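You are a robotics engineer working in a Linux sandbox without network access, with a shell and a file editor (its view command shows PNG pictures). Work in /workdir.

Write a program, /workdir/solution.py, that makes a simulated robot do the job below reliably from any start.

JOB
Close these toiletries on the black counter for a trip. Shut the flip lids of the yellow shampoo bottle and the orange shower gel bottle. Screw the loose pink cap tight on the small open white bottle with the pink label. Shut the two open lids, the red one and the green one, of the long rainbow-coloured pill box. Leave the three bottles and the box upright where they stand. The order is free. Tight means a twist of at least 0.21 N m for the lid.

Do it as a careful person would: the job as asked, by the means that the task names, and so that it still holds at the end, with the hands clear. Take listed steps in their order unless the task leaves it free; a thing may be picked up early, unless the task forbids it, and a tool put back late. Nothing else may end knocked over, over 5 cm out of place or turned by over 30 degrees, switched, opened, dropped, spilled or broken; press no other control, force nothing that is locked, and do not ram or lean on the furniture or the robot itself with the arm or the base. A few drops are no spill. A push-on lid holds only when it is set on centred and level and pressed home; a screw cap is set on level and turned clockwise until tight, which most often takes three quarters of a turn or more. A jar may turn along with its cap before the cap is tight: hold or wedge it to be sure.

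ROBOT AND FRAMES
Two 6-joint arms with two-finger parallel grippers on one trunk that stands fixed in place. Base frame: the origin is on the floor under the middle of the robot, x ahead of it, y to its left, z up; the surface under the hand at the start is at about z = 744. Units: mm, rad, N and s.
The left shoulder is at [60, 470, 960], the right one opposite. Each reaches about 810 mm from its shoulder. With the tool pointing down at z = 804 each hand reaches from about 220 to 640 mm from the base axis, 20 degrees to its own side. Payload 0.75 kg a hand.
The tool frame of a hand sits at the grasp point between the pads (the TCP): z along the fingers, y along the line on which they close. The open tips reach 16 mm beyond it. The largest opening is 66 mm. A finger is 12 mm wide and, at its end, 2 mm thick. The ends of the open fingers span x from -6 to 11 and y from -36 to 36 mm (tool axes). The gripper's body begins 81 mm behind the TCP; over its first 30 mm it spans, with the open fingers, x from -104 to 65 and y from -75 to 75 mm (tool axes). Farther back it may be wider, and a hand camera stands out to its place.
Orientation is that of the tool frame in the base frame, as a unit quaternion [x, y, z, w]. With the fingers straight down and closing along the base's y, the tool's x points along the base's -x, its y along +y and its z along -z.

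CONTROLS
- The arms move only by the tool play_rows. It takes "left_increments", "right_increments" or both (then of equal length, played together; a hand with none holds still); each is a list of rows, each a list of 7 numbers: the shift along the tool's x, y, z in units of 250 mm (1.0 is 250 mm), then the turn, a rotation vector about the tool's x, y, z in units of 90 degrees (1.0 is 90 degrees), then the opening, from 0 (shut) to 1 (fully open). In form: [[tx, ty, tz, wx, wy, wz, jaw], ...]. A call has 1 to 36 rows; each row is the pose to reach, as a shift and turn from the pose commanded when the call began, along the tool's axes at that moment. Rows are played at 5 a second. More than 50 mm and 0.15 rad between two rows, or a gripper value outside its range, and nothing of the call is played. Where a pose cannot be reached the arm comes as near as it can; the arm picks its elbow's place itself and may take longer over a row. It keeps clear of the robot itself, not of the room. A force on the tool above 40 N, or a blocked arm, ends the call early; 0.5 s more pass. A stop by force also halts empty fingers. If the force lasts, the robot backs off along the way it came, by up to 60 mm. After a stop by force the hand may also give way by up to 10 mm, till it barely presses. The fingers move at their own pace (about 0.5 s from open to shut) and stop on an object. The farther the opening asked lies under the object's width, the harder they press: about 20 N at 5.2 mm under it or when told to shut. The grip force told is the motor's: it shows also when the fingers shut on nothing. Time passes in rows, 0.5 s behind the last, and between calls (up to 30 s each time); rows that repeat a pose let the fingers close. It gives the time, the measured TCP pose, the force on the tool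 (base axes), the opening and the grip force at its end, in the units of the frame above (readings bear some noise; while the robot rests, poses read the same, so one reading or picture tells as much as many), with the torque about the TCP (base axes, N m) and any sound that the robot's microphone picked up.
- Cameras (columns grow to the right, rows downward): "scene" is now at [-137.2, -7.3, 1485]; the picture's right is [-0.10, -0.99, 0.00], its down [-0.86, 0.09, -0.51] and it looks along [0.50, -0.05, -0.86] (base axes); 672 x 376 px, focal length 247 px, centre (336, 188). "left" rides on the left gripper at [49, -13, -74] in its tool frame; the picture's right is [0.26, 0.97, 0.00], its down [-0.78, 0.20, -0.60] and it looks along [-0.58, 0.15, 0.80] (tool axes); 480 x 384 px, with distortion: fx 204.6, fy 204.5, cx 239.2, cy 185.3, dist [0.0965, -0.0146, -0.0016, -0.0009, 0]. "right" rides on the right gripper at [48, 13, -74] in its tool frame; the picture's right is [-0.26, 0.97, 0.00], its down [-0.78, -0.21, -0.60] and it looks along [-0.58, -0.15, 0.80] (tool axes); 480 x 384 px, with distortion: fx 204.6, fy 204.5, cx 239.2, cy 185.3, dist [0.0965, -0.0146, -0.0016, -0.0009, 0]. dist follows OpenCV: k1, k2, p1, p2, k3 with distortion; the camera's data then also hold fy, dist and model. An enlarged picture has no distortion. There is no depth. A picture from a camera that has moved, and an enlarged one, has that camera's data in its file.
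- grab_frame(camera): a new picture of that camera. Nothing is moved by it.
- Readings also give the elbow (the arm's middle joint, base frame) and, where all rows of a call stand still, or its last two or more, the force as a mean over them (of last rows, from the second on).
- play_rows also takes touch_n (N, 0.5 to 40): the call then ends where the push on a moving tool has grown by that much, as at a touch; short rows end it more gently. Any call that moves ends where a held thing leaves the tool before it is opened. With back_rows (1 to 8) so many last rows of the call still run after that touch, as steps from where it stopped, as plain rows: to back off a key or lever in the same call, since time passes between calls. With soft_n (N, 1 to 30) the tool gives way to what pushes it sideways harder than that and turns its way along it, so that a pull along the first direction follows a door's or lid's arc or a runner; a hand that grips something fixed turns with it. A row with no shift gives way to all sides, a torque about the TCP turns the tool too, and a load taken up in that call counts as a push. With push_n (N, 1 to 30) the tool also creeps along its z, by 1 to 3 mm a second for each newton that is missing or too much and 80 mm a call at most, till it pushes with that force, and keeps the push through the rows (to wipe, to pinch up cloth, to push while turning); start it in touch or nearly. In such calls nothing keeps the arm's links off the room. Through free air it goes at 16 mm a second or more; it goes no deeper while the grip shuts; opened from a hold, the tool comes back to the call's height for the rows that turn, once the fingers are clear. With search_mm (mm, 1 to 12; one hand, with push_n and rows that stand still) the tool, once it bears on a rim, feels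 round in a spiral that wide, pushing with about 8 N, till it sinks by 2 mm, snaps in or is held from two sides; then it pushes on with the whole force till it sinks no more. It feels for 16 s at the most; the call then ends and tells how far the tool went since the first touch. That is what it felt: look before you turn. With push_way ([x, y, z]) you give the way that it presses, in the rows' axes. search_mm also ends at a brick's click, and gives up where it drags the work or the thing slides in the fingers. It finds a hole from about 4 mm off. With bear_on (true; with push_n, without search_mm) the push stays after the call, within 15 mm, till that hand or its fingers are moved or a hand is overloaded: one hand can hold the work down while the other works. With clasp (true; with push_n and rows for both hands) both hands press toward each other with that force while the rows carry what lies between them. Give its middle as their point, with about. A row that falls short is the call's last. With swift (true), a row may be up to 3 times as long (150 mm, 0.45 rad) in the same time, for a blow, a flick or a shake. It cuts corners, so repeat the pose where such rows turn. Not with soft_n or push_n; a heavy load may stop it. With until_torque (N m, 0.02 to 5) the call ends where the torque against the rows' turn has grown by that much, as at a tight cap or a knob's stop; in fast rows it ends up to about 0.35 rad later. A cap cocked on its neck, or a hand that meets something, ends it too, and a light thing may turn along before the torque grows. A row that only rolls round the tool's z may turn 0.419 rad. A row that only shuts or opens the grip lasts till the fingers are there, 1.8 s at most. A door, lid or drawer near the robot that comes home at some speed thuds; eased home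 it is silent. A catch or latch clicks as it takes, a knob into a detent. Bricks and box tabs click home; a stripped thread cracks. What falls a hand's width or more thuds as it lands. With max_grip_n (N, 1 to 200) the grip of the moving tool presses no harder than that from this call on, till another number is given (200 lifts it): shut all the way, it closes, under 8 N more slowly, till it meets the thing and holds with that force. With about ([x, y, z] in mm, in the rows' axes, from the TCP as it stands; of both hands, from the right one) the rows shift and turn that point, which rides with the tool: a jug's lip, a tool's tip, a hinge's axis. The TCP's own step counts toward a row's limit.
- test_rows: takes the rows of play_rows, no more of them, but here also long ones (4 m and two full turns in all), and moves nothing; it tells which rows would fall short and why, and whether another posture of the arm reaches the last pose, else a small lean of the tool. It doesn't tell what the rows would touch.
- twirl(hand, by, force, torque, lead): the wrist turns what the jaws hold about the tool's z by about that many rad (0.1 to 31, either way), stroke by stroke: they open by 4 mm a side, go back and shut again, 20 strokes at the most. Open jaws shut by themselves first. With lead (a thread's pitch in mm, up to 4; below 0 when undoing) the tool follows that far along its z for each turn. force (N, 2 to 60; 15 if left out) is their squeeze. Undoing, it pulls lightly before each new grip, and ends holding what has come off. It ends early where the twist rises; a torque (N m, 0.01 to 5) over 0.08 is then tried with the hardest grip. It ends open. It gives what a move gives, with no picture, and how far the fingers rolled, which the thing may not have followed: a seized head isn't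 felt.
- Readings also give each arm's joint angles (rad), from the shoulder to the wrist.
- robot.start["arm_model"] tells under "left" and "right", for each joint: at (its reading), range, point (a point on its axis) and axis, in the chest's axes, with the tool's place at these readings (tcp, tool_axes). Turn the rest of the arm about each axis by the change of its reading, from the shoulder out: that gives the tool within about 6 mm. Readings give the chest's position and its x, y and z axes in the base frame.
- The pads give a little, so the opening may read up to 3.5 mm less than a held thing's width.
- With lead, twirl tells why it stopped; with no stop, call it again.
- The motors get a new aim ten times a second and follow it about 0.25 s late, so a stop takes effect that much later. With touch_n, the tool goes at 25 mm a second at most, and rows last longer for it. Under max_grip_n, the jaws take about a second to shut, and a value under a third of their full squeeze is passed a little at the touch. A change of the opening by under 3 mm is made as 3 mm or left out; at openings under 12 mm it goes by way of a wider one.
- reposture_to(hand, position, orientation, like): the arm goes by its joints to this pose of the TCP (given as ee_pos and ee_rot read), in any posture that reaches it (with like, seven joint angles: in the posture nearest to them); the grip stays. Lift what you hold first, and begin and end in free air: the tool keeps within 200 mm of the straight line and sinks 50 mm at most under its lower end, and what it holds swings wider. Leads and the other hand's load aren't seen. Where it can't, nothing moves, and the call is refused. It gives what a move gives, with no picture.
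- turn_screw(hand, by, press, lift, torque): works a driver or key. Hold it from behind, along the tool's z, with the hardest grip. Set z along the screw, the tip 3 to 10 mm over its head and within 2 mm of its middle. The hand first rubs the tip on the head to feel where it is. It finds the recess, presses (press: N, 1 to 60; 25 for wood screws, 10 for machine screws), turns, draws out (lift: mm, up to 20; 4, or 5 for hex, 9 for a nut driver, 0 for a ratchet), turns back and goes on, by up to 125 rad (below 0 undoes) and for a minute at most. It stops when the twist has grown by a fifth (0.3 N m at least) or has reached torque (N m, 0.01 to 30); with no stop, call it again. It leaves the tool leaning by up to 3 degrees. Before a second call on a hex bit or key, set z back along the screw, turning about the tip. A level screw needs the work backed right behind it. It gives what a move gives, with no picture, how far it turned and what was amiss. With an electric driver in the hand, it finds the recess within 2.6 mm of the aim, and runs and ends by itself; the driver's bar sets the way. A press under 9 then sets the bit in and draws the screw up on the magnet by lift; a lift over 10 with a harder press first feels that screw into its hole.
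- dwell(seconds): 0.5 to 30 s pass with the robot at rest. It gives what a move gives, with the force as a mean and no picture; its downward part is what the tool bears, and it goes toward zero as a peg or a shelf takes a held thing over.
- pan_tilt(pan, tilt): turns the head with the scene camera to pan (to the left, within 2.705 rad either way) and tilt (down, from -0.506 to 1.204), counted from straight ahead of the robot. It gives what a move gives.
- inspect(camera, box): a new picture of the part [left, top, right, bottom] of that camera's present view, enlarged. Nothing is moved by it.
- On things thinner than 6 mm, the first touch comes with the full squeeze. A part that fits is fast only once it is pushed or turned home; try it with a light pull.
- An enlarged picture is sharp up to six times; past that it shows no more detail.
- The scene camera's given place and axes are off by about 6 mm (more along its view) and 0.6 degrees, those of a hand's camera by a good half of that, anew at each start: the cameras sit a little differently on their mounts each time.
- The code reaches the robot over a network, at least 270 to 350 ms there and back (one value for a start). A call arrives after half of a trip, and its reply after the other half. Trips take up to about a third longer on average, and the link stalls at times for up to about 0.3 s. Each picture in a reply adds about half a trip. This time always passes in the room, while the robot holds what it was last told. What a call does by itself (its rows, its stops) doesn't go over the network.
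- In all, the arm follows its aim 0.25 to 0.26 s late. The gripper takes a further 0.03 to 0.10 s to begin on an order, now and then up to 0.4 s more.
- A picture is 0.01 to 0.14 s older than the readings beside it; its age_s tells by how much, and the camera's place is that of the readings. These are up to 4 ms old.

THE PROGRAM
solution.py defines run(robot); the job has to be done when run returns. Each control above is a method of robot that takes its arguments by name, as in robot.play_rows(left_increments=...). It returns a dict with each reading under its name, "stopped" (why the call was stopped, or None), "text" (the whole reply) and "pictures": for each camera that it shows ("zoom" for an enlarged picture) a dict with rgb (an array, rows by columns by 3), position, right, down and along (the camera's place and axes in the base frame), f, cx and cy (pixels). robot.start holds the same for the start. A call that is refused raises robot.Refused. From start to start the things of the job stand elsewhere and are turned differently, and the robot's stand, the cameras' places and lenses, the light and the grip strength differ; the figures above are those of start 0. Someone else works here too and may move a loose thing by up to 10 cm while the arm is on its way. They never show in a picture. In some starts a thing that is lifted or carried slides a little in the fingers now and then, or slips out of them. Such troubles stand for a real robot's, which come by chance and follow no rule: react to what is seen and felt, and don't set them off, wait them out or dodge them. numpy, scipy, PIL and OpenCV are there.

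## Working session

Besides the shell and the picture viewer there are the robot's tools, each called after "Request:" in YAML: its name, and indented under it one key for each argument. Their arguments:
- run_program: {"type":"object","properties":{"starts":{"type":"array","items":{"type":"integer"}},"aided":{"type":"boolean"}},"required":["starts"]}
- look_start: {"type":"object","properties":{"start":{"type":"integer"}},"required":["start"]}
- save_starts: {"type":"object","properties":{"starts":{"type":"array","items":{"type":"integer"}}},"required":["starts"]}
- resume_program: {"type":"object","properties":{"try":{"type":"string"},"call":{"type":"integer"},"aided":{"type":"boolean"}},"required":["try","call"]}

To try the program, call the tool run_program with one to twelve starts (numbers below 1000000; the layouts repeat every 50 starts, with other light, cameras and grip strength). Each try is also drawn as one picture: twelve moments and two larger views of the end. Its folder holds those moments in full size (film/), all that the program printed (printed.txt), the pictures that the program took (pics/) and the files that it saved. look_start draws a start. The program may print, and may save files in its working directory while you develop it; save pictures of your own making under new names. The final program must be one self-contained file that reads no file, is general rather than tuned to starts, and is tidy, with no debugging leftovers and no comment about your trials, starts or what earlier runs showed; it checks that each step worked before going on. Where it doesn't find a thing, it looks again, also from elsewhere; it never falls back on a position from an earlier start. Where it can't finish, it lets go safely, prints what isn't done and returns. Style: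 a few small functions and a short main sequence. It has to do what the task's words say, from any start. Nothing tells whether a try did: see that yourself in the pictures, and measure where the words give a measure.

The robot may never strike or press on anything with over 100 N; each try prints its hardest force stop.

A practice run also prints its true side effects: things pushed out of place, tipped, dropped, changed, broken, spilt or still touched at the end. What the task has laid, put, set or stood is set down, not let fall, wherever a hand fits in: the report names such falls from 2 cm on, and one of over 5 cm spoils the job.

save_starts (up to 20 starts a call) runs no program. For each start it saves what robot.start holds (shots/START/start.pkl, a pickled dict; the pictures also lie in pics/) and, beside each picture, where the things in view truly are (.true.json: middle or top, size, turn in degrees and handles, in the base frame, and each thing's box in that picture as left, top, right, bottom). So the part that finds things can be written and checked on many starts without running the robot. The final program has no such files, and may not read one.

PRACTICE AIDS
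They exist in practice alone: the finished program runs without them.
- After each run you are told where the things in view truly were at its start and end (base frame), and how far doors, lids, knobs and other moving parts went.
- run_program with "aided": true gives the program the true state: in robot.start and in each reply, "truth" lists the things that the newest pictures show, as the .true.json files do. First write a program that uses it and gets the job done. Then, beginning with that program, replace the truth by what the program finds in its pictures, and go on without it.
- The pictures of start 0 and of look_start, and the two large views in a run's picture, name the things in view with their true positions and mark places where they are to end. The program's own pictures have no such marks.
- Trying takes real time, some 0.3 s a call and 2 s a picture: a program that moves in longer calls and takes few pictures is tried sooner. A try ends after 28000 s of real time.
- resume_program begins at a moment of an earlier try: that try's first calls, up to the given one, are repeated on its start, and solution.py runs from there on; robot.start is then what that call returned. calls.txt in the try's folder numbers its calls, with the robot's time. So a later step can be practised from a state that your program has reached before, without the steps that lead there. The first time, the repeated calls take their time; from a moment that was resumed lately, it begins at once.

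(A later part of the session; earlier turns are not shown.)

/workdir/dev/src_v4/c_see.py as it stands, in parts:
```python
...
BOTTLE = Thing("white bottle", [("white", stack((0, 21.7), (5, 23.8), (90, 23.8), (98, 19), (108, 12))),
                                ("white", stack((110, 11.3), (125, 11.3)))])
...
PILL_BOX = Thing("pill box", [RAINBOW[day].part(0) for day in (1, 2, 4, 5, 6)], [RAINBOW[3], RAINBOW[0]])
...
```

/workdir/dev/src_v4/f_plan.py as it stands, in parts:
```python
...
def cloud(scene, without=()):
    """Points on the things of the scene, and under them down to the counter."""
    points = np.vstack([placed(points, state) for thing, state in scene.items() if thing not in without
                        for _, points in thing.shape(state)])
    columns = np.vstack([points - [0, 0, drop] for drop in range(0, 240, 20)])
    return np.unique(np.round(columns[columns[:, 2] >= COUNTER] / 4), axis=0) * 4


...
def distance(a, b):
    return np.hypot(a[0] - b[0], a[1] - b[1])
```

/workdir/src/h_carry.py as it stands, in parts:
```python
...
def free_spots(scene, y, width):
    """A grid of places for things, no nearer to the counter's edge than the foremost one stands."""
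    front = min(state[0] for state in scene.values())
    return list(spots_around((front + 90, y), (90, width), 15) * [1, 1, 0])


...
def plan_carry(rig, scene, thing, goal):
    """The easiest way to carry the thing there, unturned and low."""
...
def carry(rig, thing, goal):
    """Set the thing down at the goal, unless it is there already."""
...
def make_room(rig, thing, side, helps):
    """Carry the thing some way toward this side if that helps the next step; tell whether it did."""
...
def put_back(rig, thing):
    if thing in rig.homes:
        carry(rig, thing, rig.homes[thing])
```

```bash
cd /workdir && cat src/d_arm.py src/e_rig.py src/f_plan.py
```

```text
# ---------------------------------------------------------------- the robot

JOINTS = [0, 1, 3, 4, 5, 6]
LAG = np.array([2, 18, 7, 4, 3, 2.5]) / 1000      # how far friction keeps a moving joint behind its command
OPENING = 66.0
TIP = 16.0                                        # from the TCP to the fingertips
POSTURE = np.array([-0.15, -0.3, 1.75, 0, 1.7, 0])


class Eye:
    """A camera. The first six errors are those of its mount."""

    def __init__(self, rig, name, spread):
        self.rig, self.name, self.spread = rig, name, np.array(spread)
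        self.errors, self.full = np.zeros(len(spread)), View(rig.state["pictures"][name])

    def mounted(self, place, axes):
        return place + axes @ self.errors[:3], axes @ turn(self.errors[3:6])

    def view(self, points=None):
        """A new picture, enlarged around the points if there are any; None if they are out of sight."""
        self.full.place, self.full.axes = self.camera()
        if points is None:
            picture = self.rig.call("grab_frame", camera=self.name)["pictures"][self.name]
        else:
            box = self.full.box_around(points)
            if box is None:
                return None
            picture = self.rig.call("inspect", camera=self.name, box=box)["pictures"]["zoom"]
        view = View(picture)
        view.place, view.axes = self.camera()
        return view


class Head(Eye):
    """The head camera, once turned to the counter."""

    def __init__(self, rig):
        rig.call("pan_tilt", pan=0.0, tilt=0.9)
        rig.call("grab_frame", camera="scene")
        super().__init__(rig, "scene", [6, 6, 8] + [0.01] * 3)
        self.read = self.full.place, self.full.axes

    def camera(self):
        return self.mounted(*self.read)

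    def true_points(self, mapped):
        """Where points of the map truly lie, since it was made with the camera's pose as read."""
        place, axes = self.camera()
        rays = (mapped - self.read[0]) @ self.read[1] @ axes.T
        return place + rays * (COUNTER - place[2]) / rays[:, 2:]


class Arm(Eye):
    """An arm with its camera. The last six errors are its joints' offsets. Poses are true unless called read."""

    def __init__(self, rig, side):
        super().__init__(rig, side, [4] * 3 + [0.007] * 3 + [0.05] * 6)
        model = rig.state["arm_model"][side]
        points = np.array(model["point"] + [model["tcp"]])[[1, 3, 5, 7]]
        self.shoulder = points[0] + rig.state["chest position"]
        self.links = np.linalg.norm(np.diff(points, axis=0), axis=1)
        self.bend = np.arccos((points[1, 2] - points[0, 2]) / self.links[0]) - model["at"][1]
        self.sense = model["axis"][0][2]
        self.range = np.array(model["range"])[JOINTS]
        self.aim, self.lag, self.opening = self.joints, LAG, OPENING
        self.way_back = None      # while the hand holds a thing: the poses that set it down again
        place, axes = self.read_pose(self.joints)
        self.mount = (self.full.place - place) @ axes, axes.T @ self.full.axes

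    def reading(self, name):
        return np.array(self.rig.state[f"{self.name}_{name}"])

    @property
    def joints(self):
        return self.reading("joint angles")[JOINTS]

    def forearm(self, q):
        return rot_z(self.sense * q[0]) @ rot_y(q[1] + q[2] - np.pi / 2)

    def read_pose(self, q):
        upper, fore = rot_z(self.sense * q[0]) @ rot_y(q[1] + self.bend), self.forearm(q)
        axes = fore @ rot_x(self.sense * q[3]) @ rot_y(q[4]) @ rot_x(self.sense * q[5]) @ rot_y(np.pi / 2)
        return self.shoulder + self.links @ [upper[:, 2], fore[:, 0], axes[:, 2]], axes

    def pose(self, q=None):
        return self.read_pose((self.joints if q is None else q) + self.errors[6:])

    def camera(self, q=None):
        place, axes = self.pose(q)
        return self.mounted(place + axes @ self.mount[0], axes @ self.mount[1])

    def solve(self, place, axes, like=POSTURE):
        """The joint readings for a pose, in the posture nearest to like; None if it is out of reach."""
        a, b, c = self.links
        wrist = place - c * axes[:, 2] - self.shoulder
        cosine = (wrist @ wrist - a * a - b * b) / (2 * a * b)
        if abs(cosine) > 0.9:
            return None
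        elbow = np.arccos(cosine)
        lift = np.arctan2(np.hypot(*wrist[:2]), wrist[2]) - np.arctan2(b * np.sin(elbow), a + b * cosine)
        q = [self.sense * np.arctan2(wrist[1], wrist[0]), lift - self.bend, elbow + self.bend]
        m = self.forearm(q).T @ axes @ rot_y(-np.pi / 2)
        wrists = [[self.sense * np.arctan2(s * m[1, 0], -s * m[2, 0]), s * np.arccos(m[0, 0]),
                   self.sense * np.arctan2(s * m[0, 1], s * m[0, 2])] for s in (1, -1)]
        options = [wrap(np.append(q, angles) - self.errors[6:]) for angles in wrists]
        options = [q for q in options if (q > self.range[:, 0] + 0.06).all() and (q < self.range[:, 1] - 0.06).all()]
        return min(options, key=lambda q: np.abs(q - like).sum(), default=None)

    def line(self, q, place, axes, step=25.0):
        """Joint readings along the straight way from q to a pose; None if the arm can't follow it."""
        start, facing = self.pose(q)
        twist = turn_between(facing, axes)
        count = int(max(np.linalg.norm(place - start) / step, np.linalg.norm(twist) / 0.1)) + 1
        path = [q]
        for share in np.arange(1, count + 1) / count:
            path.append(self.solve(start + share * (place - start), facing @ turn(share * twist), path[-1]))
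            if path[-1] is None or np.abs(path[-1] - path[-2]).max() > 0.5:
                return None
        return path[1:]

    def row(self, q):
        """The row that takes the command from where it is to these joint readings."""
        (start, facing), (place, axes) = self.read_pose(self.aim), self.read_pose(q)
        return [*(place - start) @ facing / 250, *turn_between(facing, axes) / (np.pi / 2)]

    def follow(self, path):
        """Play a path of joint readings, each joint commanded ahead by its friction's lag."""
        for first in range(0, len(path), 36):
            before = last = self.joints
            lead = old_lead = self.aim - last
            rows = []
            for q in path[first:first + 36]:
                moving = np.abs(q - last) > 0.0015
                lead, last = np.where(moving, np.sign(q - last) * self.lag, lead), np.where(moving, q, last)
                rows.append(self.row(q + lead))
            stopped = self.play(rows)
            if stopped:
                raise Trouble(f"the {self.name} hand was stopped: {stopped}")
            stuck, overshoot = np.abs(self.joints - before) < 0.004, (self.joints - q) * np.sign(lead)
            turned_back = lead * old_lead < -0.8 * self.lag ** 2
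            lag = np.clip(self.lag - 0.3 * turned_back * overshoot, 0.5 * LAG, 1.3 * LAG)
            self.aim = self.joints + np.clip(lead * lag / self.lag + stuck * (q - self.joints), -lag, lag)
            self.lag = lag

    def command(self, q):
        if not self.play([self.row(q)]):
            self.aim = q

    def rest(self, push=0.0):
        """Command the present pose, or one push mm lower, so that the arm does not creep on."""
        place, axes = self.pose()
        aim = self.solve(place - push * UP, axes, self.joints)
        self.command(self.joints if aim is None else aim)

    def play(self, rows, **options):
        rows = [[*map(float, row), self.opening / OPENING] for row in rows]
        stopped = self.rig.call("play_rows", **{self.name + "_increments": rows}, **options)["stopped"]
        if stopped:
            self.aim = self.joints
        return stopped

    def through(self, stops, step=25.0):
        path = [self.joints]
        for place, axes in stops:
            leg = self.line(path[-1], place, axes, step)
            if leg is None:
                raise Trouble(f"the {self.name} hand can't reach {np.round(place)}")
            path += leg
        self.follow(path[1:])

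    def move(self, place, axes, step=25.0):
        self.through([(place, axes)], step)

    def ease(self, place, axes):
        """Come in along the fingers in ever shorter moves, so that no joint turns back against its friction."""
        for gap in (18, 9, 4, 0):
            self.move(place - gap * axes[:, 2], axes, step=10)

    def swing(self, q, splits=2):
        """Go to joint readings through free air, in halves if the robot finds no way at once."""
        if q is None:
            raise Trouble(f"the {self.name} hand can't reach that far")
        before, (place, axes) = self.joints, self.read_pose(q)
        try:
            self.rig.call("reposture_to", hand=self.name, position=place.tolist(), like=np.insert(q, 2, 0).tolist(),
                          orientation=Rotation.from_matrix(axes).as_quat().tolist())
            self.aim = self.joints + np.sign(q - before) * self.lag
        except Trouble:
            if not splits:
                raise
            self.swing((before + q) / 2, splits - 1)
            self.swing(q, splits - 1)

    def hover(self, x, y, z, heading, dip, roll):
        """Swing to a pose that is given for the left arm and mirrored for the right one."""
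        axes = pointing(-self.sense * heading, dip, -self.sense * roll)
        self.swing(self.solve(np.array([x, -self.sense * y, z]), axes))

    def press(self, force, **options):
        """Press straight down for a moment. End with a touch, which brings the command back to the hand."""
        down = -UP @ self.pose()[1]
        if not self.play(np.zeros((8, 6)), push_n=force, push_way=down.tolist(), **options):
            self.play(np.outer(np.arange(1, 9) / 250, [*down, 0, 0, 0]), touch_n=0.5)

    def grip(self, opening):
        self.opening = opening
        self.play(np.zeros((2, 6)))

    @property
    def wound(self):
        """How far the wrist is turned clockwise from the middle of its range."""
        return self.sense * self.joints[5]

    def roll(self, angle, step, **options):
        """Turn the hand clockwise about its own axis; tell whether that was stopped."""
        angles = np.linspace(0, angle, int(abs(angle) / step) + 2)[1:]
        stopped = self.play(np.outer(angles, [0, 0, 0, 0, 0, 2 / np.pi]), **options)
        self.aim[5] = self.joints[5]
        return bool(stopped)
# poses of the left hand as x, y, z, heading, dip and roll
PARK = (240, 370, 1090, -1.15, 0.95, 0.0)
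LOOKOUTS = [(380, 60, 1060, -1.7, 0.9, 2.4), (380, 200, 1060, -0.9, 1.57, 1.5), (330, 130, 1060, -0.9, 1.57, 0.0),
            (400, 200, 1060, -0.9, 1.57, -1.5), (450, 200, 1060, -0.3, 0.8, -2.4), (330, 300, 1060, 0.0, 1.57, 0.0)]


class Rig:
    """The robot with its latest readings, and the states of the things."""

    def __init__(self, robot):
        self.robot, self.state = robot, dict(robot.start)
        self.scene, self.homes, self.sightings, self.clicks = {}, {}, [], 0
        self.left, self.right = self.arms = Arm(self, "left"), Arm(self, "right")
        self.head, self.map = Head(self), None
        self.eyes = self.head, *self.arms

    def call(self, control, **arguments):
        try:
            reply = getattr(self.robot, control)(**arguments)
        except self.robot.Refused as refusal:
            raise Trouble(f"{control} was refused: {refusal}") from None
        self.state.update(reply)
        self.clicks += sum("heard" in line and "click" in line for line in reply["text"].splitlines())
        return reply

    def views(self, points):
        """Enlarged pictures of the points from every camera that faces them."""
        return [view for view in (eye.view(points) for eye in self.eyes) if view]

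    def learn(self, arm):
        """Find the hand's camera on the map, and fit all errors anew to all such sightings."""
        self.call("dwell", seconds=1.5)
        view = arm.view()
        matches = self.map.locate(view)
        if matches is None:
            return
        self.sightings.append((arm, arm.joints, view, *matches))
        spread = np.concatenate([eye.spread for eye in self.eyes])

        def misfit(x):
            self.head.errors, self.left.errors, self.right.errors = np.split(x * spread, [6, 18])
            gaps = [0.6 * x]
            for hand, q, seen, pixels, mapped in self.sightings:
                seen.place, seen.axes = hand.camera(q)
                gaps.append((seen.project(self.head.true_points(mapped)) - pixels).ravel())
            return np.concatenate(gaps)

        errors = np.concatenate([eye.errors for eye in self.eyes])
        misfit(least_squares(misfit, errors / spread, loss="soft_l1", ftol=1e-4).x)

    def calibrate(self):
        for arm in self.arms:
            arm.hover(*PARK)
        self.map = CounterMap([self.head.view(block((x, x + 280), (y, y + 450), [COUNTER]))
                               for x in (200, 480) for y in (-450, 0)])
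        for arm in self.arms:
            for pose in LOOKOUTS + [PARK]:
                arm.hover(*pose)
                self.learn(arm)
            if sum(sighting[0] is arm for sighting in self.sightings) < 4:
                raise Trouble(f"the {arm.name} camera does not recognise the counter")
# ---------------------------------------------------------------- planning

HIGH = COUNTER + 280          # over everything within reach
MARGIN = 8.0                  # the least room between the hand and a thing that it is not to touch
BACK = 50.0                   # the last stretch of an approach runs along the fingers
DECK = np.vstack([block((163, 130, 95), np.arange(-400, 401, 16), [829]),       # the robot's own body
                  block([163], np.arange(-400, 401, 16), (770, 800))])
HAND = np.array([[[-7, -40, -5], [11, 40, 16]], [[-20, -48, -30], [22, 48, -5]],    # boxes round the open fingers,
                 [[-31, -57, -81], [33, 57, -30]], [[-28, -75, -111], [28, 75, -81]],    # their rail,
                 [[-104, -23, -140], [0, 23, -81]], [[0, -30, -100], [65, 30, -64]],     # the motor, the camera
                 [[-35, -35, -235], [35, 35, -100]]])                                    # and the wrist


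def cloud(scene, without=()):
    """Points on the things of the scene, and under them down to the counter."""
    points = np.vstack([placed(points, state) for thing, state in scene.items() if thing not in without
                        for _, points in thing.shape(state)])
    columns = np.vstack([points - [0, 0, drop] for drop in range(0, 240, 20)])
    return np.unique(np.round(columns[columns[:, 2] >= COUNTER] / 4), axis=0) * 4


def clearance(arm, q, points):
    """How near the hand and the forearm come to the points."""
    place, axes = arm.pose(q)
    local = ((points - place) @ axes)[:, None]
    hand = np.linalg.norm(local - np.clip(local, HAND[:, 0], HAND[:, 1]), axis=2).min()
    local = (points - place + arm.links[2] * axes[:, 2]) @ arm.forearm(q)
    return min(hand, np.linalg.norm(local - np.clip(local, [-300, -35, -35], [0, 35, 35]), axis=1).min())


def way_in(arm, place, axes):
    """The poses from high over the counter down to this one."""
    near = place - BACK * axes[:, 2]
    wrist = near - arm.links[2] * axes[:, 2] - arm.shoulder
    wrist[2] += max(0, HIGH + 65 * np.hypot(*axes[:2, 2]) + TIP - near[2])
    wrist[:2] *= min(1, np.sqrt(490 ** 2 - wrist[2] ** 2) / np.hypot(*wrist[:2]))
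    return [(arm.shoulder + wrist + arm.links[2] * axes[:, 2], axes), (near, axes), (place, axes)]


def strain(arm, stops, points):
    """How hard it is to go in, through these poses and out again; infinite if it can't be done."""
    ends = [arm.solve(*stops[0]), arm.solve(*stops[-1])]
    if any(q is None or clearance(arm, q, points) < MARGIN for q in ends):
        return np.inf
    stops = way_in(arm, *stops[0]) + stops[1:] + way_in(arm, *stops[-1])[1::-1]
    path = [arm.solve(*stops[0])]
    for place, axes in stops[1:]:
        leg = None if path[0] is None else arm.line(path[-1], place, axes, 35)
        if leg is None:
            return np.inf
        path += leg
    joints = np.array(path)
    reach = (arm.links[0] + arm.links[1]) * np.cos((joints[:, 2].min() - arm.bend) / 2)
    wrist = np.abs(joints[:, 4]).min()
    if reach > 562 or wrist < 0.2:
        return np.inf
    room, deck = (min(clearance(arm, q, near) for q in path) for near in (points, DECK))
    if room < MARGIN or deck < 3:
        return np.inf
    cramped = excess(35, room, 14) + (12 / room) ** 2 + excess(22, deck, 8)
    return cramped + excess(reach, 470, 45) + 3 * max(0, 0.6 - wrist)


def excess(value, limit, scale):
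    return (max(0, value - limit) / scale) ** 2


def cheapest(options):
    return min(options, key=lambda option: option[0], default=(np.inf, None, None))


def easiest(options, points):
    """Of options (cost, arm, stops), the one with the least cost once its strain is added."""
    best = cheapest([])
    for cost, arm, stops in sorted(options, key=lambda option: option[0]):
        if cost < best[0]:
            best = cheapest([best, (cost + strain(arm, stops, points), arm, stops)])
    return best


def chosen(option, purpose):
    if not np.isfinite(option[0]):
        raise Trouble(f"there is no way to {purpose}")
    return option[1:]


def bearing(arm, place):
    return np.arctan2(place[1] - arm.shoulder[1], place[0] - arm.shoulder[0])


def distance(a, b):
    return np.hypot(a[0] - b[0], a[1] - b[1])
```

```bash
cd /workdir && cat src/g_look.py src/h_carry.py src/i_lids.py
```

```text
# ---------------------------------------------------------------- finding the things

THINGS = [SHAMPOO, GEL, PILL_BOX, BOTTLE, CAP]
SEEN = 0.7                    # the least fit, summed over the cameras, of a thing in plain sight
AREA = block((200, 600), (-400, 420), (COUNTER, COUNTER + 200))
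ELSEWHERE = [(300, 330, 1120, -0.9, 1.25, 0.0), (400, 340, 1130, -1.6, 1.0, 0.0), (230, 230, 1100, -0.4, 1.2, 0.0)]


def zoom_on(rig, thing, state):
    points = np.vstack([points for _, points in thing.shape(np.append(state[:3], [1.5] * len(thing.lids)))])
    return rig.views(placed(np.vstack([points + 25, points - 25]), state))


def sight(rig, thing):
    """The thing's state and fit in new pictures: where it was last, or else anywhere."""
    if thing in rig.scene:
        state, score = measure(zoom_on(rig, thing, rig.scene[thing]), thing, rig.scene[thing])
        if score > 1.3 * SEEN:
            return state, score
    state, _ = find(rig.views(AREA), thing, spots_around((410, 10), (260, 450), 6))
    return find(zoom_on(rig, thing, state), thing, spots_around(state, (16, 16), 4))


def locate(rig, thing):
    """Bring the thing's state up to date, with both hands free. Look from elsewhere if need be."""
    state, score = sight(rig, thing)
    if score < SEEN:
        for pose in ELSEWHERE:
            for arm in rig.arms:
                arm.hover(*pose)
                rig.learn(arm)
            state, score = sight(rig, thing)
            if score > SEEN:
                break
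        for arm in rig.arms:
            arm.hover(*PARK)
    if score < SEEN:
        raise Trouble(f"the {thing.name} is not in sight")
    rig.scene[thing] = state
    return state


def survey(rig):
    """Look for those things anew that are no longer where they were."""
    views = rig.views(AREA)
    for thing, known in rig.scene.items():
        if fit(views, thing, known, 4) < SEEN:
            state, score = sight(rig, thing)
            if score > SEEN:
                rig.scene[thing] = state


def confirm(rig, thing):
    """Check that the thing is still there, and return how far off it is."""
    known = rig.scene[thing]
    state, score = refine(zoom_on(rig, thing, known), thing, known)
    if score < 0.6 * SEEN or distance(state, known) > 10:
        raise Trouble(f"the {thing.name} has moved")
    rig.scene[thing] = np.append(state[:2], known[2:])
    return np.append(state[:2] - known[:2], 0)


# ---------------------------------------------------------------- carrying

WIDTH = {CAP: 26, BOTTLE: 44.5, PILL_BOX: 43}         # as the gripper reads them
NEAR = 12.0                   # a thing this near to a place is there
LIFT = 15.0                   # things are carried this high over what lies under their way
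WAIST = 72.0                  # the height at which the bottle is taken
BELOW = 20.5                  # from the TCP down to the foot of a low thing that is taken from above


def free_spots(scene, y, width):
    """A grid of places for things, no nearer to the counter's edge than the foremost one stands."""
    front = min(state[0] for state in scene.values())
    return list(spots_around((front + 90, y), (90, width), 15) * [1, 1, 0])


def grasps(arm, thing, state):
    """Ways to take the thing, as cost, place and axes: the bottle from the side, low things from above."""
    if thing is BOTTLE:
        for dip, heading in itertools.product((0.3, 0.55, 0.8), np.arange(-1.2, 1.3, 0.3)):
            yield abs(heading) + abs(dip - 0.5), placed(WAIST * UP, state), pointing(heading, dip)
        return
    headings, asides = bearing(arm, state) + np.arange(-2.8, 2.9, 0.4), [0]
    if thing is PILL_BOX:
        headings, asides = state[2] + np.array([-0.5, 0.5]) * np.pi, [-52] if state[3] > SHUT else [0, -26, -52]
    for dip, heading, aside in itertools.product((np.pi / 2, 1.2, 0.95), headings, asides):
        axes, swerve = pointing(heading, dip), wrap(heading - bearing(arm, state))
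        middle = placed([0, aside, BELOW - TIP + 6 * np.sin(dip) + 12 * np.cos(dip)], state)
        yield 3 * np.cos(dip) + 0.2 * abs(swerve) - aside / 40, middle - 10 * axes[:, 2], axes


def route(start, goal, points, margin):
    """The lowest way there with one bend, as cost, the shifts to the bend and the goal, and the lift."""
    way, points = np.append(goal[:2] - start[:2], 0), points - np.append(start[:2], COUNTER)
    margin = np.minimum(margin, np.minimum(distance(points.T, way), distance(points.T, (0, 0))) - 2)
    shares, routes = np.linspace(0, 1, 15)[:, None, None], []
    for along, aside in itertools.product((0.5, 0.2, 0.8), np.arange(-90, 91, 18)):
        bend = along * way + aside * np.cross(UP, way) / np.linalg.norm(way)
        if min(0, way[0]) - 25 < bend[0] < max(0, way[0]) + 15:
            gaps = distance((points - np.vstack([shares * bend, bend + shares * (way - bend)])).T, (0, 0))
            over = points[gaps.min(1) < margin, 2].max(initial=0)
            routes.append((over / 4 + abs(aside) / 90, bend, way, (over + LIFT) * UP))
    return cheapest(routes)


def plan_carry(rig, scene, thing, goal):
    """The easiest way to carry the thing there, unturned and low."""
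    start, points = scene[thing], cloud(scene, without=[thing])
    if distance(start, goal) < NEAR:
        return 0, None, None
    spine = np.outer(np.linspace(-70, 70, 5) if thing is PILL_BOX else 0, rot_z(start[2])[:, 1])
    detour, bend, way, lift = route(start, goal, np.vstack(points - spine[:, None]), WIDTH[thing] / 2 + 14)
    options = [(cost + detour, arm, [(place + step, axes) for step in (0, lift, bend + lift, way + lift, way)])
               for arm in rig.arms for cost, place, axes in grasps(arm, thing, start) if lift[2] < 48]
    return easiest(options, points)


def check_held(arm, thing):
    if abs(arm.reading("width") - WIDTH[thing]) > 3.5:
        raise Trouble(f"the {arm.name} hand does not hold the {thing.name}")


def take(rig, arm, thing, stops, mark=None):
    """Grip the thing at the first stop, aiming by the mark that it sits on if any, and lift it to the second."""
    shift = approach(rig, arm, mark or thing, stops)
    stops = [(place + shift, axes) for place, axes in stops[:2]]
    arm.ease(*stops[0])
    arm.rest()
    arm.way_back = stops[::-1] if len(stops) > 1 else []
    arm.grip(0)
    check_held(arm, thing)
    if len(stops) > 1:
        arm.move(*stops[1], step=15)


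def release(arm):
    """Open the fingers by and by, so that what they hold settles without rocking, and leave."""
    for opening in np.append(arm.reading("width") + [3.5, 7], OPENING):
        arm.grip(min(opening, OPENING))
    arm.way_back = None
    withdraw(arm)


def hanging(rig, grip):
    """How far the bottle has slid down from its grip at this point, its lean, and the middle of its foot."""
    views = rig.views(grip + block((-45, 45), (-45, 45), (-110, 65)))
    bottle = BOTTLE if CAP in rig.scene else CAPPED

    def posed(x):
        lean = turn([x[1], x[2], 0])
        return lean, grip + [x[3], x[4], 0] - (WAIST + x[0]) * lean[:, 2]

    def score(x, blur):
        lean, foot = posed(x)
        doubt = 0.002 * abs(x[0]) + 0.3 * np.hypot(x[1], x[2])
        return fit(views, bottle.raised(foot[2] - COUNTER, lean), foot * [1, 1, 0], blur) - doubt

    leans = np.arange(-0.24, 0.25, 0.08)
    guess = max(itertools.product(range(0, 43, 7), leans, leans, [0], [0]), key=lambda x: score(x, 5))
    best = guess + polish(lambda step, blur: score(guess + step, blur), np.diag([4, 0.04, 0.04, 2, 2]))[0]
    return best[0], *posed(best)


def check_carried(rig, arm, thing):
    """A bottle that has slid in the fingers is stood upright where it is, before it is dragged over."""
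    if thing is BOTTLE:
        place, axes = arm.pose()
        slide, lean, foot = hanging(rig, place)
        if slide > 8 or lean[2, 2] < np.cos(0.12):
            arm.way_back = [(placed((place - foot) @ lean, foot * [1, 1, 0]), lean.T @ axes)]
            raise Trouble("the white bottle has slid in the fingers")
    check_held(arm, thing)


def carry(rig, thing, goal):
    """Set the thing down at the goal, unless it is there already."""
    if distance(locate(rig, thing), goal) < NEAR:
        return
    arm, stops = chosen(plan_carry(rig, rig.scene, thing, goal), f"carry the {thing.name}")
    take(rig, arm, thing, stops)
    rig.homes.setdefault(thing, rig.scene[thing])
    check_carried(rig, arm, thing)
    for (start, _), (end, axes) in zip(stops[1:3], stops[2:4]):
        for place in np.linspace(start, end, int(distance(start, end) / 25) + 2)[1:]:
            arm.way_back.insert(0, arm.pose())
            arm.move(place, axes, step=9)
            check_carried(rig, arm, thing)
    arm.move(stops[4][0] - UP, stops[4][1], step=3)
    rig.scene[thing] = np.append(goal[:2], rig.scene[thing][2:])
    release(arm)
    if distance(locate(rig, thing), goal) > NEAR:
        raise Trouble(f"the {thing.name} is not where it was to be set down")


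def make_room(rig, thing, side, helps):
    """Carry the thing some way toward this side if that helps the next step; tell whether it did."""
    state, others = rig.scene[thing], cKDTree(cloud(rig.scene, without=[thing]))
    spots = [spot for spot in free_spots(rig.scene, state[1], 120) if (spot - state[:3])[:2] @ side > 45]
    tried = []
    for spot in sorted(spots, key=lambda spot: distance(spot, state)):
        goal = np.append(spot[:2], state[2:])
        if (len(tried) < 4 and all(distance(goal, other) > 25 for other in tried)
                and others.query(cloud({thing: goal}))[0].min() > 25):
            tried.append(goal)
            if np.isfinite(plan_carry(rig, rig.scene, thing, goal)[0]) and helps({**rig.scene, thing: goal}):
                carry(rig, thing, goal)
                return True
    return False


def put_back(rig, thing):
    if thing in rig.homes:
        carry(rig, thing, rig.homes[thing])


# ---------------------------------------------------------------- coming and going

def approach(rig, arm, thing, stops):
    """Go to just short of the first stop, and return how far off the thing is at a last look."""
    high, near, _ = way_in(arm, *stops[0])
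    arm.swing(arm.solve(*high))
    shift = confirm(rig, thing)
    arm.opening = OPENING
    arm.move(near[0] + shift, near[1])
    rig.learn(arm)
    return shift + confirm(rig, thing)


def withdraw(arm):
    """Back off along the fingers, rise and park."""
    high, near, _ = way_in(arm, *arm.pose())
    if arm.pose()[0][2] < HIGH:
        arm.move(*near, step=12)
        arm.move(*high)
    arm.hover(*PARK)
    arm.grip(OPENING)


# ---------------------------------------------------------------- the lids

AWKWARD = 13.0                # a sweep that costs more is not tried while the thing can be moved instead


def lid_options(rig, state, lid, angle):
    """Ways to sweep a lid shut with the fingertips, from behind it down to its seat."""
    tips = [lid.at([-0.8 * lid.length, 0, lid.top + 14], angle)]
    tips += [lid.at([-(0.72 + 0.08 * np.sin(a)) * lid.length, 0, lid.top + 5 * np.sin(a)], a)
             for a in np.linspace(angle, 0.05, 7)]
    tips = placed(tips, state)
    for arm, lean in itertools.product(rig.arms, (0, 0.25, 0.5, 0.7)):
        for swerve, roll in itertools.product(0.35 * np.arange(-5, 6) if lean else [0], np.arange(-2.8, 2.9, 0.4)):
            axes = pointing(bearing(arm, tips[-1]) + swerve, np.pi / 2 - lean, roll)
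            cost = 6 * lean + 0.3 * abs(swerve) + 0.2 * abs(roll) + distance(arm.shoulder, tips[-1]) / 200
            yield cost, arm, [(tip - TIP * axes[:, 2], axes) for tip in tips]


def plan_sweep(rig, scene, thing, lid):
    """The easiest of these ways, clear of the other things and of the far parts of this one."""
    state, own = scene[thing], cloud({thing: scene[thing]})
    points = np.vstack([cloud(scene, without=[thing]), own[distance(own.T, placed(lid.hinge, state)) > 65]])
    return easiest(lid_options(rig, state, lid, thing.angle(lid, state)), points)


def shut_lid(rig, thing, lid):
    locate(rig, thing)
    if thing is PILL_BOX and plan_sweep(rig, rig.scene, thing, lid)[0] > AWKWARD:
        make_room(rig, thing, (-1, 0), lambda scene: plan_sweep(rig, scene, thing, lid)[0] < 0.8 * AWKWARD)
    arm, stops = chosen(plan_sweep(rig, rig.scene, thing, lid), f"reach the {lid.name}")
    shift = approach(rig, arm, thing, stops)
    stops = [(place + shift, axes) for place, axes in stops]
    arm.grip(0)
    arm.move(*stops[0], step=12)
    rig.clicks = 0
    arm.through(stops[1:], step=4)
    for force in lid.forces:
        arm.press(force)
        if rig.clicks:
            break
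    place, axes = arm.pose()
    arm.move(place + 15 * UP, axes, step=8)
    withdraw(arm)
    if thing.angle(lid, locate(rig, thing)) > SHUT:
        raise Trouble(f"the {lid.name} is still open")
```

```bash
cd /workdir && cat src/j_cap.py src/k_main.py; cat mk.sh mkd.sh dev/sum.sh; cat dev/t21.py
```

```text
# ---------------------------------------------------------------- the cap

NECK = 133.0                  # the height of the bottle's mouth
OVER = NECK + 25              # the height at which the cap is carried
SEAT = 122.0                  # the height of the cap's rim when it rests on the thread
HOME = 118.0                  # and when it is screwed down
STROKE = 5.5                  # as far as the wrist turns in one go
CRAMPED = 22.0                # work that costs more is not begun while room can be made for it
TWIST = 0.3                   # the torque read at a tight cap: 0.21 N m, the wrist's friction and a margin


def plan_hold(rig, scene):
    """The right hand takes the bottle from the side, low enough for the left one to turn above it."""
    spot = scene[BOTTLE]
    options = [(0.5 * abs(swerve) + (height - 74) / 4, rig.right,
                [(placed(height * UP, spot), pointing(bearing(rig.right, spot) + swerve, 0.1))])
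               for swerve in np.arange(-0.6, 0.7, 0.12) for height in (74, 81)]
    return easiest(options, cloud(scene, without=[BOTTLE]))


def cap_pose(rig, spot, height, roll=-STROKE / 2):
    """The left hand's pose with the cap's rim at this height; unless told, with the wrist wound back."""
    return placed((height + BELOW) * UP, spot), pointing(bearing(rig.left, spot), roll=roll)


def plan_capping(rig, scene):
    """The left hand takes the cap from above and brings it over the neck."""
    options = [(0.2 * abs(roll), rig.left, [cap_pose(rig, scene[CAP], height, roll) for height in (0, OVER)]
                + [cap_pose(rig, scene[BOTTLE], OVER)]) for roll in np.arange(-STROKE / 2, 0.1, 0.35)]
    return easiest(options, cloud(scene, without=[CAP]))


def plan_work(rig, scene):
    """The cost of the whole work, where both hands can do it on the bottle, and where the cap can wait for that."""
    bottle, cap, grid = scene[BOTTLE], scene[CAP], free_spots(scene, 130, 165)
    rest = {thing: state for thing, state in scene.items() if thing not in (BOTTLE, CAP)}
    others = cKDTree(cloud(rest)[:, :2])

    def awkward(spot, origin):
        gap, way = others.query(spot[:2])[0], distance(spot, origin)
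        return excess(distance(spot, rig.left.shoulder), 440, 40) + excess(100, gap, 35) + (way > NEAR) + way / 200

    def work_cost(spot):
        return awkward(spot, bottle) + excess(distance(spot, rig.right.shoulder), 680, 40)

    def whole_cost(spot, wait):
        ready = {**rest, BOTTLE: spot, CAP: wait}
        plans = (plan_carry(rig, scene, CAP, wait), plan_carry(rig, {**ready, BOTTLE: bottle}, BOTTLE, spot),
                 plan_hold(rig, ready), plan_capping(rig, ready))
        return awkward(wait, cap) + sum(plan[0] for plan in plans)

    spots, options = sorted([bottle] + grid, key=work_cost)[:120], []
    for spot in sorted(spots, key=lambda s: work_cost(s) + plan_hold(rig, {**rest, BOTTLE: s})[0])[:8:2]:
        waits = [w for w in [cap] + grid if distance(w, spot) > 120 and distance(w, bottle) > 70 and w[1] > spot[1]]
        options += [(whole_cost(spot, w), spot, w) for w in sorted(waits, key=lambda w: awkward(w, cap))[:12:2]]
        if cheapest(options)[0] < CRAMPED:
            break
    return cheapest(options)


def lay_out(rig):
    """Bring the bottle within reach of both hands and the cap beside it, after making room if need be."""
    def roomy(scene):
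        return plan_work(rig, scene)[0] < 0.8 * CRAMPED

    locate(rig, CAP)
    plan = plan_work(rig, rig.scene)
    if plan[0] > CRAMPED and (make_room(rig, BOTTLE, (1, 0), roomy) or make_room(rig, PILL_BOX, (0, -1), roomy)):
        plan = plan_work(rig, rig.scene)
    spot, wait = chosen(plan, "work on the white bottle")
    carry(rig, CAP, wait)
    carry(rig, BOTTLE, spot)


def cap_near(rig, guess):
    """Where the middle of the cap's rim is, off the counter near the guess, and the fit."""
    views = rig.views(guess + block((-35, 35), (-35, 35), (-25, 45)))

    def score(step, blur):
        x, y, z = guess + step
        return fit(views, CAP.raised(z - COUNTER), (x, y, 0), blur)

    step, best = polish(score, 2 * np.eye(3))
    return guess + step, best


def cap_on_neck(rig):
    """How far the cap is from its seat on the bottle; infinite if it is not seen there."""
    seat = placed(HOME * UP, locate(rig, BOTTLE))
    rim, score = cap_near(rig, seat)
    return np.linalg.norm(rim - seat) if score > SEEN else np.inf


def aim_cap(rig, arm):
    """Look at the neck from straight above, and at the cap in the fingers; return the spot for the hand."""
    over, axes = cap_pose(rig, rig.scene[BOTTLE], OVER)
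    arm.move(over + axes @ [-41, 13, 0], axes)
    arm.rest()
    check_held(arm, CAP)
    rim, around = arm.pose()[0] - BELOW * UP, block((-28, 28), (-28, 28), (0, 18))
    bottle, seen = refine([arm.view(over - 55 * UP + around)], BOTTLE, rig.scene[BOTTLE])
    if seen < 0.25 * SEEN or distance(bottle, rig.scene[BOTTLE]) > 14:
        raise Trouble("the white bottle has moved in the fingers")
    cap, seen = refine([arm.view(rim + around)], CAP.raised(rim[2] - COUNTER), rim * [1, 1, 0])
    if seen < 0.35 * SEEN or distance(cap, rim) > 5:
        raise Trouble("the pink cap has slid in the fingers")
    rig.scene[BOTTLE] = bottle
    return bottle + rim - cap


def set_on(rig, arm):
    """Lower the cap over the neck, feeling round if it bears on the mouth; tell whether it reached the thread."""
    spot = aim_cap(rig, arm)
    arm.move(*cap_pose(rig, spot, OVER))
    arm.ease(*cap_pose(rig, spot, NECK + 1))
    arm.move(*cap_pose(rig, spot, NECK - 6), step=1.5)
    if arm.pose()[0][2] - BELOW - COUNTER > NECK - 3.5:
        arm.press(4, search_mm=4)
    else:
        arm.move(*cap_pose(rig, spot, SEAT), step=1.5)
    return arm.pose()[0][2] - BELOW - COUNTER < SEAT + 5


def regrip(arm):
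    """Take the cap on the neck anew with the wrist wound back."""
    arm.rest()
    arm.grip(WIDTH[CAP] + 14)
    arm.roll(-STROKE / 2 - arm.wound, 0.3)
    arm.grip(0)
    check_held(arm, CAP)


def twist_home(arm):
    """Turn on in small steps against a rising torque; return the torque that was held."""
    torques = []
    while len(torques) < 4 or (len(torques) < 8 and np.mean(torques[-4:]) < 1.2 * TWIST):
        arm.roll(0.05, 0.03)
        torques.append(arm.reading("moment")[2])
    return np.mean(torques[-4:])


def tighten(rig, arm):
    """Turn the cap clockwise until it resists; tell whether it is tight. One that resists too soon is cocked."""
    turned, down = 0.0, arm.solve(*cap_pose(rig, rig.scene[BOTTLE], HOME - 3), arm.joints)
    while turned < 3 * np.pi:
        if arm.wound > STROKE / 2 - 0.45:
            regrip(arm)
        arm.command(np.append(down[:5], arm.joints[5]))
        before = arm.wound
        resists = arm.roll(min(1.4, STROKE / 2 - 0.35 - before), 0.05, until_torque=0.12)
        tight = resists and twist_home(arm) > TWIST
        turned += arm.wound - before
        if tight:
            return turned > 2.5
    return False


def take_off(rig, arm):
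    """Turn the cap back and lift it off the neck."""
    arm.rest(-3)
    arm.roll(-STROKE / 2 - arm.wound, 0.16)
    arm.move(*cap_pose(rig, rig.scene[BOTTLE], OVER), step=4)


def screw_cap(rig):
    on_neck = cap_on_neck(rig) < 15
    if not on_neck:
        lay_out(rig)
    holder, hold = chosen(plan_hold(rig, rig.scene), "hold the white bottle")
    take(rig, holder, BOTTLE, hold)
    holder.rest(3)
    if on_neck:
        arm = rig.left
        take(rig, arm, CAP, [cap_pose(rig, rig.scene[BOTTLE], SEAT - 1, STROKE / 2)], mark=BOTTLE)
        take_off(rig, arm)
    else:
        arm, stops = chosen(plan_capping(rig, rig.scene), "take the pink cap")
        take(rig, arm, CAP, stops)
        arm.move(*stops[2])
    for _ in range(3):
        if set_on(rig, arm):
            way_back, arm.way_back = arm.way_back, []
            if tighten(rig, arm):
                break
            arm.way_back = way_back
        take_off(rig, arm)
    else:
        raise Trouble("the pink cap does not go on straight")
    rig.scene.pop(CAP, None)
    release(arm)
    release(holder)
    if cap_on_neck(rig) > 7:
        raise Trouble("the pink cap does not sit on the white bottle")


# ---------------------------------------------------------------- the job

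TRIES = 6


def get_ready(rig):
    rig.calibrate()
    for thing in THINGS:
        locate(rig, thing)


def let_go(rig):
    """Set down whatever is held, and park the hands."""
    for arm in rig.arms:
        for _ in range(3):
            try:
                if arm.way_back and arm.reading("width") > 10:
                    way, arm.way_back = arm.way_back, []
                    place, axes = arm.pose()
                    arm.through([(np.append(place[:2], way[0][0][2]), axes)] + way, step=12)
                (withdraw if arm.way_back is None else release)(arm)
                break
            except Trouble as trouble:
                print(f"While letting go, {trouble}.")


def achieve(rig, step, *arguments):
    """Try a step until it works; tell whether it did."""
    for _ in range(TRIES):
        try:
            survey(rig)
            step(rig, *arguments)
            return True
        except Trouble as trouble:
            print(f"Starting the step over: {trouble}.")
            let_go(rig)
    return False


def run(robot):
    rig = Rig(robot)
    lids = [(f"shut the {lid.name}", shut_lid, thing, lid) for thing in THINGS for lid in thing.lids]
    box, bottle = ((f"leave the {thing.name} where it was", put_back, thing) for thing in (PILL_BOX, BOTTLE))
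    steps = [*lids, box, ("screw the pink cap tight", screw_cap), box, bottle]
    ready = achieve(rig, get_ready)
    done = {name: ready and achieve(rig, *step) for name, *step in steps}
    undone = [name for name in done if not done[name]]
    print("Not done: " + "; ".join(undone) + "." if undone else "Everything is shut.")
#!/bin/bash
cd /workdir; cat "$@" > solution.py; python3 -m py_compile solution.py
#!/bin/sh
./mk.sh src/*.py dev/dbg.py "$@"
#!/bin/bash
# short digest of the logs of a run number
for d in /workdir/runs/$1_*; do echo "== $(basename $d) clicks $(grep -c 'heard: click' $d/log.txt) $(grep -oE 'heard: [a-z ]+' $d/log.txt | grep -v click | tr '\n' ' ') grip $(grep -oE ' w 2[56]\.[0-9] g [0-9.]+' $d/log.txt | tail -1 | cut -d' ' -f5)"; grep -E "AIM|SETON|TWIST|PRINT" $d/log.txt | grep -v "Everything" | sed -E 's/white bottle|pink cap//g; s/ +/ /g' | tr '\n' '|' | cut -c1-${2:-600}; echo; done
# whole job offline: real layouts (numbers) or random ones (rN)
__name__='x'; src=open('/workdir/dev/t8.py').read(); exec(src[:src.index('a,b=map')])
OUT=[]
def locate(rig,thing): return rig.scene[thing]
def carry(rig,thing,goal):
    if distance(rig.scene[thing],goal)<NEAR: return
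    plan=plan_carry(rig,rig.scene,thing,goal); OUT.append('%s>%s c%.1f'%(thing.name.split()[-1],goal[:2].round().astype(int),plan[0])); chosen(plan,'carry')
    rig.homes.setdefault(thing,rig.scene[thing]); rig.scene[thing]=np.append(goal[:2],rig.scene[thing][2:])
for a in sys.argv[1:]:
    k=int(a.lstrip('r')); rig=offline(k%20); rig.scene=rand_scene(k,k>=1000) if a[0]=='r' else true_scene(k); OUT.clear(); t0=time.process_time(); bad=''
    try:
        for thing in (SHAMPOO,GEL,PILL_BOX):
            for i,lid in enumerate(thing.lids):
                if LIDS!='no':
                    if thing is PILL_BOX and plan_sweep(rig, rig.scene, thing, lid)[0] > AWKWARD:
                        make_room(rig, thing, (-1, 0), lambda scene: plan_sweep(rig, scene, thing, lid)[0] < 0.8 * AWKWARD)
                    p=plan_sweep(rig,rig.scene,thing,lid); OUT.append('%.0f'%p[0]); chosen(p,lid.name)
                rig.scene[thing]=rig.scene[thing].copy(); rig.scene[thing][3+i]=0
        put_back(rig,PILL_BOX); lay_out(rig)
        OUT.append('hold %.1f capping %.1f'%(plan_hold(rig,rig.scene)[0],plan_capping(rig,rig.scene)[0])); rig.scene.pop(CAP)
        put_back(rig,PILL_BOX); put_back(rig,BOTTLE)
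    except Trouble as e: bad='BAD %s'%e
    print(a,*OUT,bad,'%.0fs'%(time.process_time()-t0),flush=True)
```

```bash
cd /workdir && python3 - <<'E'
import re
p='src/h_carry.py'; s=open(p).read()
old=s[s.index("def make_room"):s.index("def put_back")]
new='''def make_room(rig, thing, side, helps):
    """Carry the thing some way toward this side if that helps the next step; tell whether it did."""
    state, others = rig.scene[thing], cKDTree(cloud(rig.scene, without=[thing]))
    spots = [spot for spot in free_spots(rig.scene, state[1], 120) if (spot - state[:3])[:2] @ side > 45]
    tried = []
    for spot in sorted(spots, key=lambda spot: distance(spot, state)):
        goal = np.append(spot[:2], state[2:])
        if (len(tried) < 4 and all(distance(goal, other) > 25 for other in tried)
                and others.query(cloud({thing: goal}))[0].min() > 25):
            tried.append(goal)
            moved = {**rig.scene, thing: goal}
            there, back = plan_carry(rig, rig.scene, thing, goal), plan_carry(rig, moved, thing, state)
            if np.isfinite(there[0] + back[0]) and helps(moved):
                carry(rig, thing, goal)
                return True
    return False


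'''
s=s.replace(old,new); open(p,'w').write(s)
p='src/k_main.py'; s=open(p).read()
s=s.replace('screw_cap), box, bottle]','screw_cap), bottle, box]'); open(p,'w').write(s)
p='dev/t21.py'; s=open(p).read()
s=s.replace("put_back(rig,PILL_BOX); put_back(rig,BOTTLE)","put_back(rig,BOTTLE); put_back(rig,PILL_BOX)"); open(p,'w').write(s)
E
sed -n 1,60p dev/t8.py; ./mkd.sh; (OMP_NUM_THREADS=1 timeout 560 python3 dev/t21.py 35 29 r28 r7 20 21 22 23 24 25 > tmp/o1.txt 2>&1 &) ; OMP_NUM_THREADS=1 timeout 560 python3 dev/t21.py 30 31 32 33 34 36 37 38 39 26 27 28; sleep 5; cat tmp/o1.txt
```

```text
__name__='x'; exec(open('/workdir/dev/t5.py').read())
import multiprocessing as mp
GAP=int(os.environ.get('GAP',25)); LIDS=os.environ.get('LIDS')
def apart(scene):
    ts=list(scene)
    cl={t:cloud({t:scene[t]})[:,:2] for t in ts}
    cl={t:np.unique(c,axis=0) for t,c in cl.items()}
    for a,b in itertools.combinations(ts,2):
        if np.linalg.norm(cl[a][:,None]-cl[b],axis=2).min()<GAP: return False
    return all(c[:,0].min()>205 for c in cl.values())
def rand_scene(seed,moved):
    r=np.random.default_rng(seed)
    while True:
        C=np.array([r.choice([290,340,340,390]),r.choice([40,90,90,140])],float)
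        s={SHAMPOO:np.array([*(C+[110,200]),0,0.87]),GEL:np.array([*(C+[90,-260]),0,0.87]),
           PILL_BOX:np.array([*(C+[r.uniform(-75,50),r.uniform(-300,-100)]),r.uniform(-np.pi,np.pi),1.4,1.4]),
           BOTTLE:np.array([*(C+[r.uniform(-30,175),r.uniform(-170,110)]),0.]),CAP:np.array([*C,0.])}
        if moved:
            t=list(s)[r.integers(5)]; a=r.uniform(0,7); s[t][:2]+=r.uniform(40,100)*np.array([np.cos(a),np.sin(a)])
        if apart(s): return s
def one(seed):
    rig=offline(seed%20); rig.scene=rand_scene(seed,seed>=1000); bad=[]; costs=[]
    s0={t.name.split()[0]:v[:3].round(1).tolist() for t,v in rig.scene.items()}
    for t in (SHAMPOO,GEL,PILL_BOX):
        for i,lid in enumerate(t.lids):
            if LIDS=='no': rig.scene[t][3+i]=0; continue
            st=rig.scene[t]; c=plan_sweep(rig,rig.scene,t,lid)[0]; costs.append(c); st[3+i]=0
    home=rig.scene[BOTTLE]
    if LIDS=='only': return seed,np.array(costs),s0
    try:
        spot,wait=work_places(rig)
        costs.append(plan_carry(rig,rig.scene,CAP,wait)[0]); rig.scene[CAP]=wait
        costs.append(plan_carry(rig,rig.scene,BOTTLE,spot)[0]); rig.scene[BOTTLE]=spot
        costs+=[plan_hold(rig,rig.scene)[0],plan_capping(rig,rig.scene)[0]]; rig.scene.pop(CAP)
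        costs.append(plan_carry(rig,rig.scene,BOTTLE,home)[0])
    except Trouble as e: costs.append(np.inf)
    return seed,np.array(costs),s0
a,b=map(int,sys.argv[1:3])
import os
def work(part):
    for seed in part:
        seed,c,s0=one(seed)
        print(seed,'BAD' if not np.isfinite(c).all() else 'HARD' if c.max()>10 else 'ok',c.round(1),s0 if c.max()>10 else '',flush=True)
N=int(sys.argv[3])
ps=[mp.Process(target=work,args=(range(a+i,b,N),)) for i in range(N)]
[p.start() for p in ps]; [p.join() for p in ps]
30 2 4 3 5 cap>[287 295] c4.7 hold 3.2 capping 2.9  41s
31 5 6 9 17 cap>[390 280] c3.7 bottle>[390 145] c0.1 hold 2.5 capping 2.7 bottle>[446 106] c0.1  30s
32 4 4 5 11 cap>[340 295] c2.5 bottle>[355 175] c0.1 hold 4.1 capping 2.2 bottle>[461 117] c0.1  38s
33 4 4 7 6 cap>[353 235] c2.3 bottle>[338 115] c0.3 hold 0.4 capping 1.7 bottle>[427 139] c0.3  39s
34 4 4 4 2 cap>[315 235] c1.2 bottle>[315 100] c2.3 hold 0.3 capping 0.5 bottle>[439 -49] c2.3  42s
36 4 4 9 5 cap>[340 280] c2.1 bottle>[340 145] c0.9 hold 2.1 capping 2.7 bottle>[485  38] c0.9  46s
37 3 5 5 3 cap>[336 295] c0.7 bottle>[321 175] c1.7 hold 7.2 capping 1.2 bottle>[495 231] c1.7  30s
38 3 5 7 9 cap>[460 190] c0.5 bottle>[340 175] c0.6 hold 3.5 capping 1.1 bottle>[408  27] c0.6  37s
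39 4 4 3 2 cap>[310 235] c1.2 bottle>[325 115] c0.6 hold 0.3 capping 0.5 bottle>[483  85] c0.6  39s
26 5 6 4 5 cap>[372 295] c1.2 bottle>[372 145] c0.8 hold 2.0 capping 0.8 bottle>[463   0] c0.8  34s
27 3 5 8 5 BAD there is no way to work on the white bottle 42s
28 4 4 5 4 cap>[320 250] c0.4 bottle>[380 145] c1.5 hold 2.7 capping 1.1 bottle>[401 -50] c1.5  45s
35 5 6 5 4 bottle>[465 160] c0.1 cap>[390 280] c7.9 bottle>[390 145] c0.1 hold 3.1 capping 2.7 bottle>[415 160] c0.1  54s
29 5 6 8 box>[405 -10] c5.7 10 box>[459 -55] c5.7 cap>[390 265] c2.2 bottle>[390 130] c0.8 hold 1.7 capping 2.0 bottle>[553  76] c0.8  38s
r28 4 6 5 3 box>[486 -31] c11.2 cap>[492 205] c7.3 bottle>[387 130] c0.1 hold 1.6 capping 2.9 bottle>[387 240] c0.1 box>[381  29] c11.1  130s
r7 5 6 7 inf BAD there is no way to red pill box lid 14s
20 3 5 6 4 cap>[485 220] c2.2 bottle>[365 190] c0.6 hold 7.9 capping 4.0 bottle>[429  40] c0.6  30s
21 5 6 3 6 cap>[385 280] c2.6 bottle>[370 160] c0.7 hold 2.7 capping 1.6 bottle>[466  20] c0.7  36s
22 2 4 5 11 cap>[290 280] c3.2 bottle>[290 145] c0.8 hold 0.5 capping 2.1 bottle>[382 152] c0.8  45s
23 4 4 2 2 cap>[309 235] c0.3 bottle>[309 100] c3.3 hold 0.3 capping 0.4 bottle>[470 -69] c3.3  37s
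24 4 4 3 3 cap>[331 295] c2.0 bottle>[331 115] c5.7 hold 0.6 capping 0.7 bottle>[ 474 -110] c5.7  39s
25 3 5 6 4 cap>[355 295] c2.3 bottle>[340 175] c1.8 hold 3.2 capping 4.1 bottle>[478 238] c1.8  33s
```

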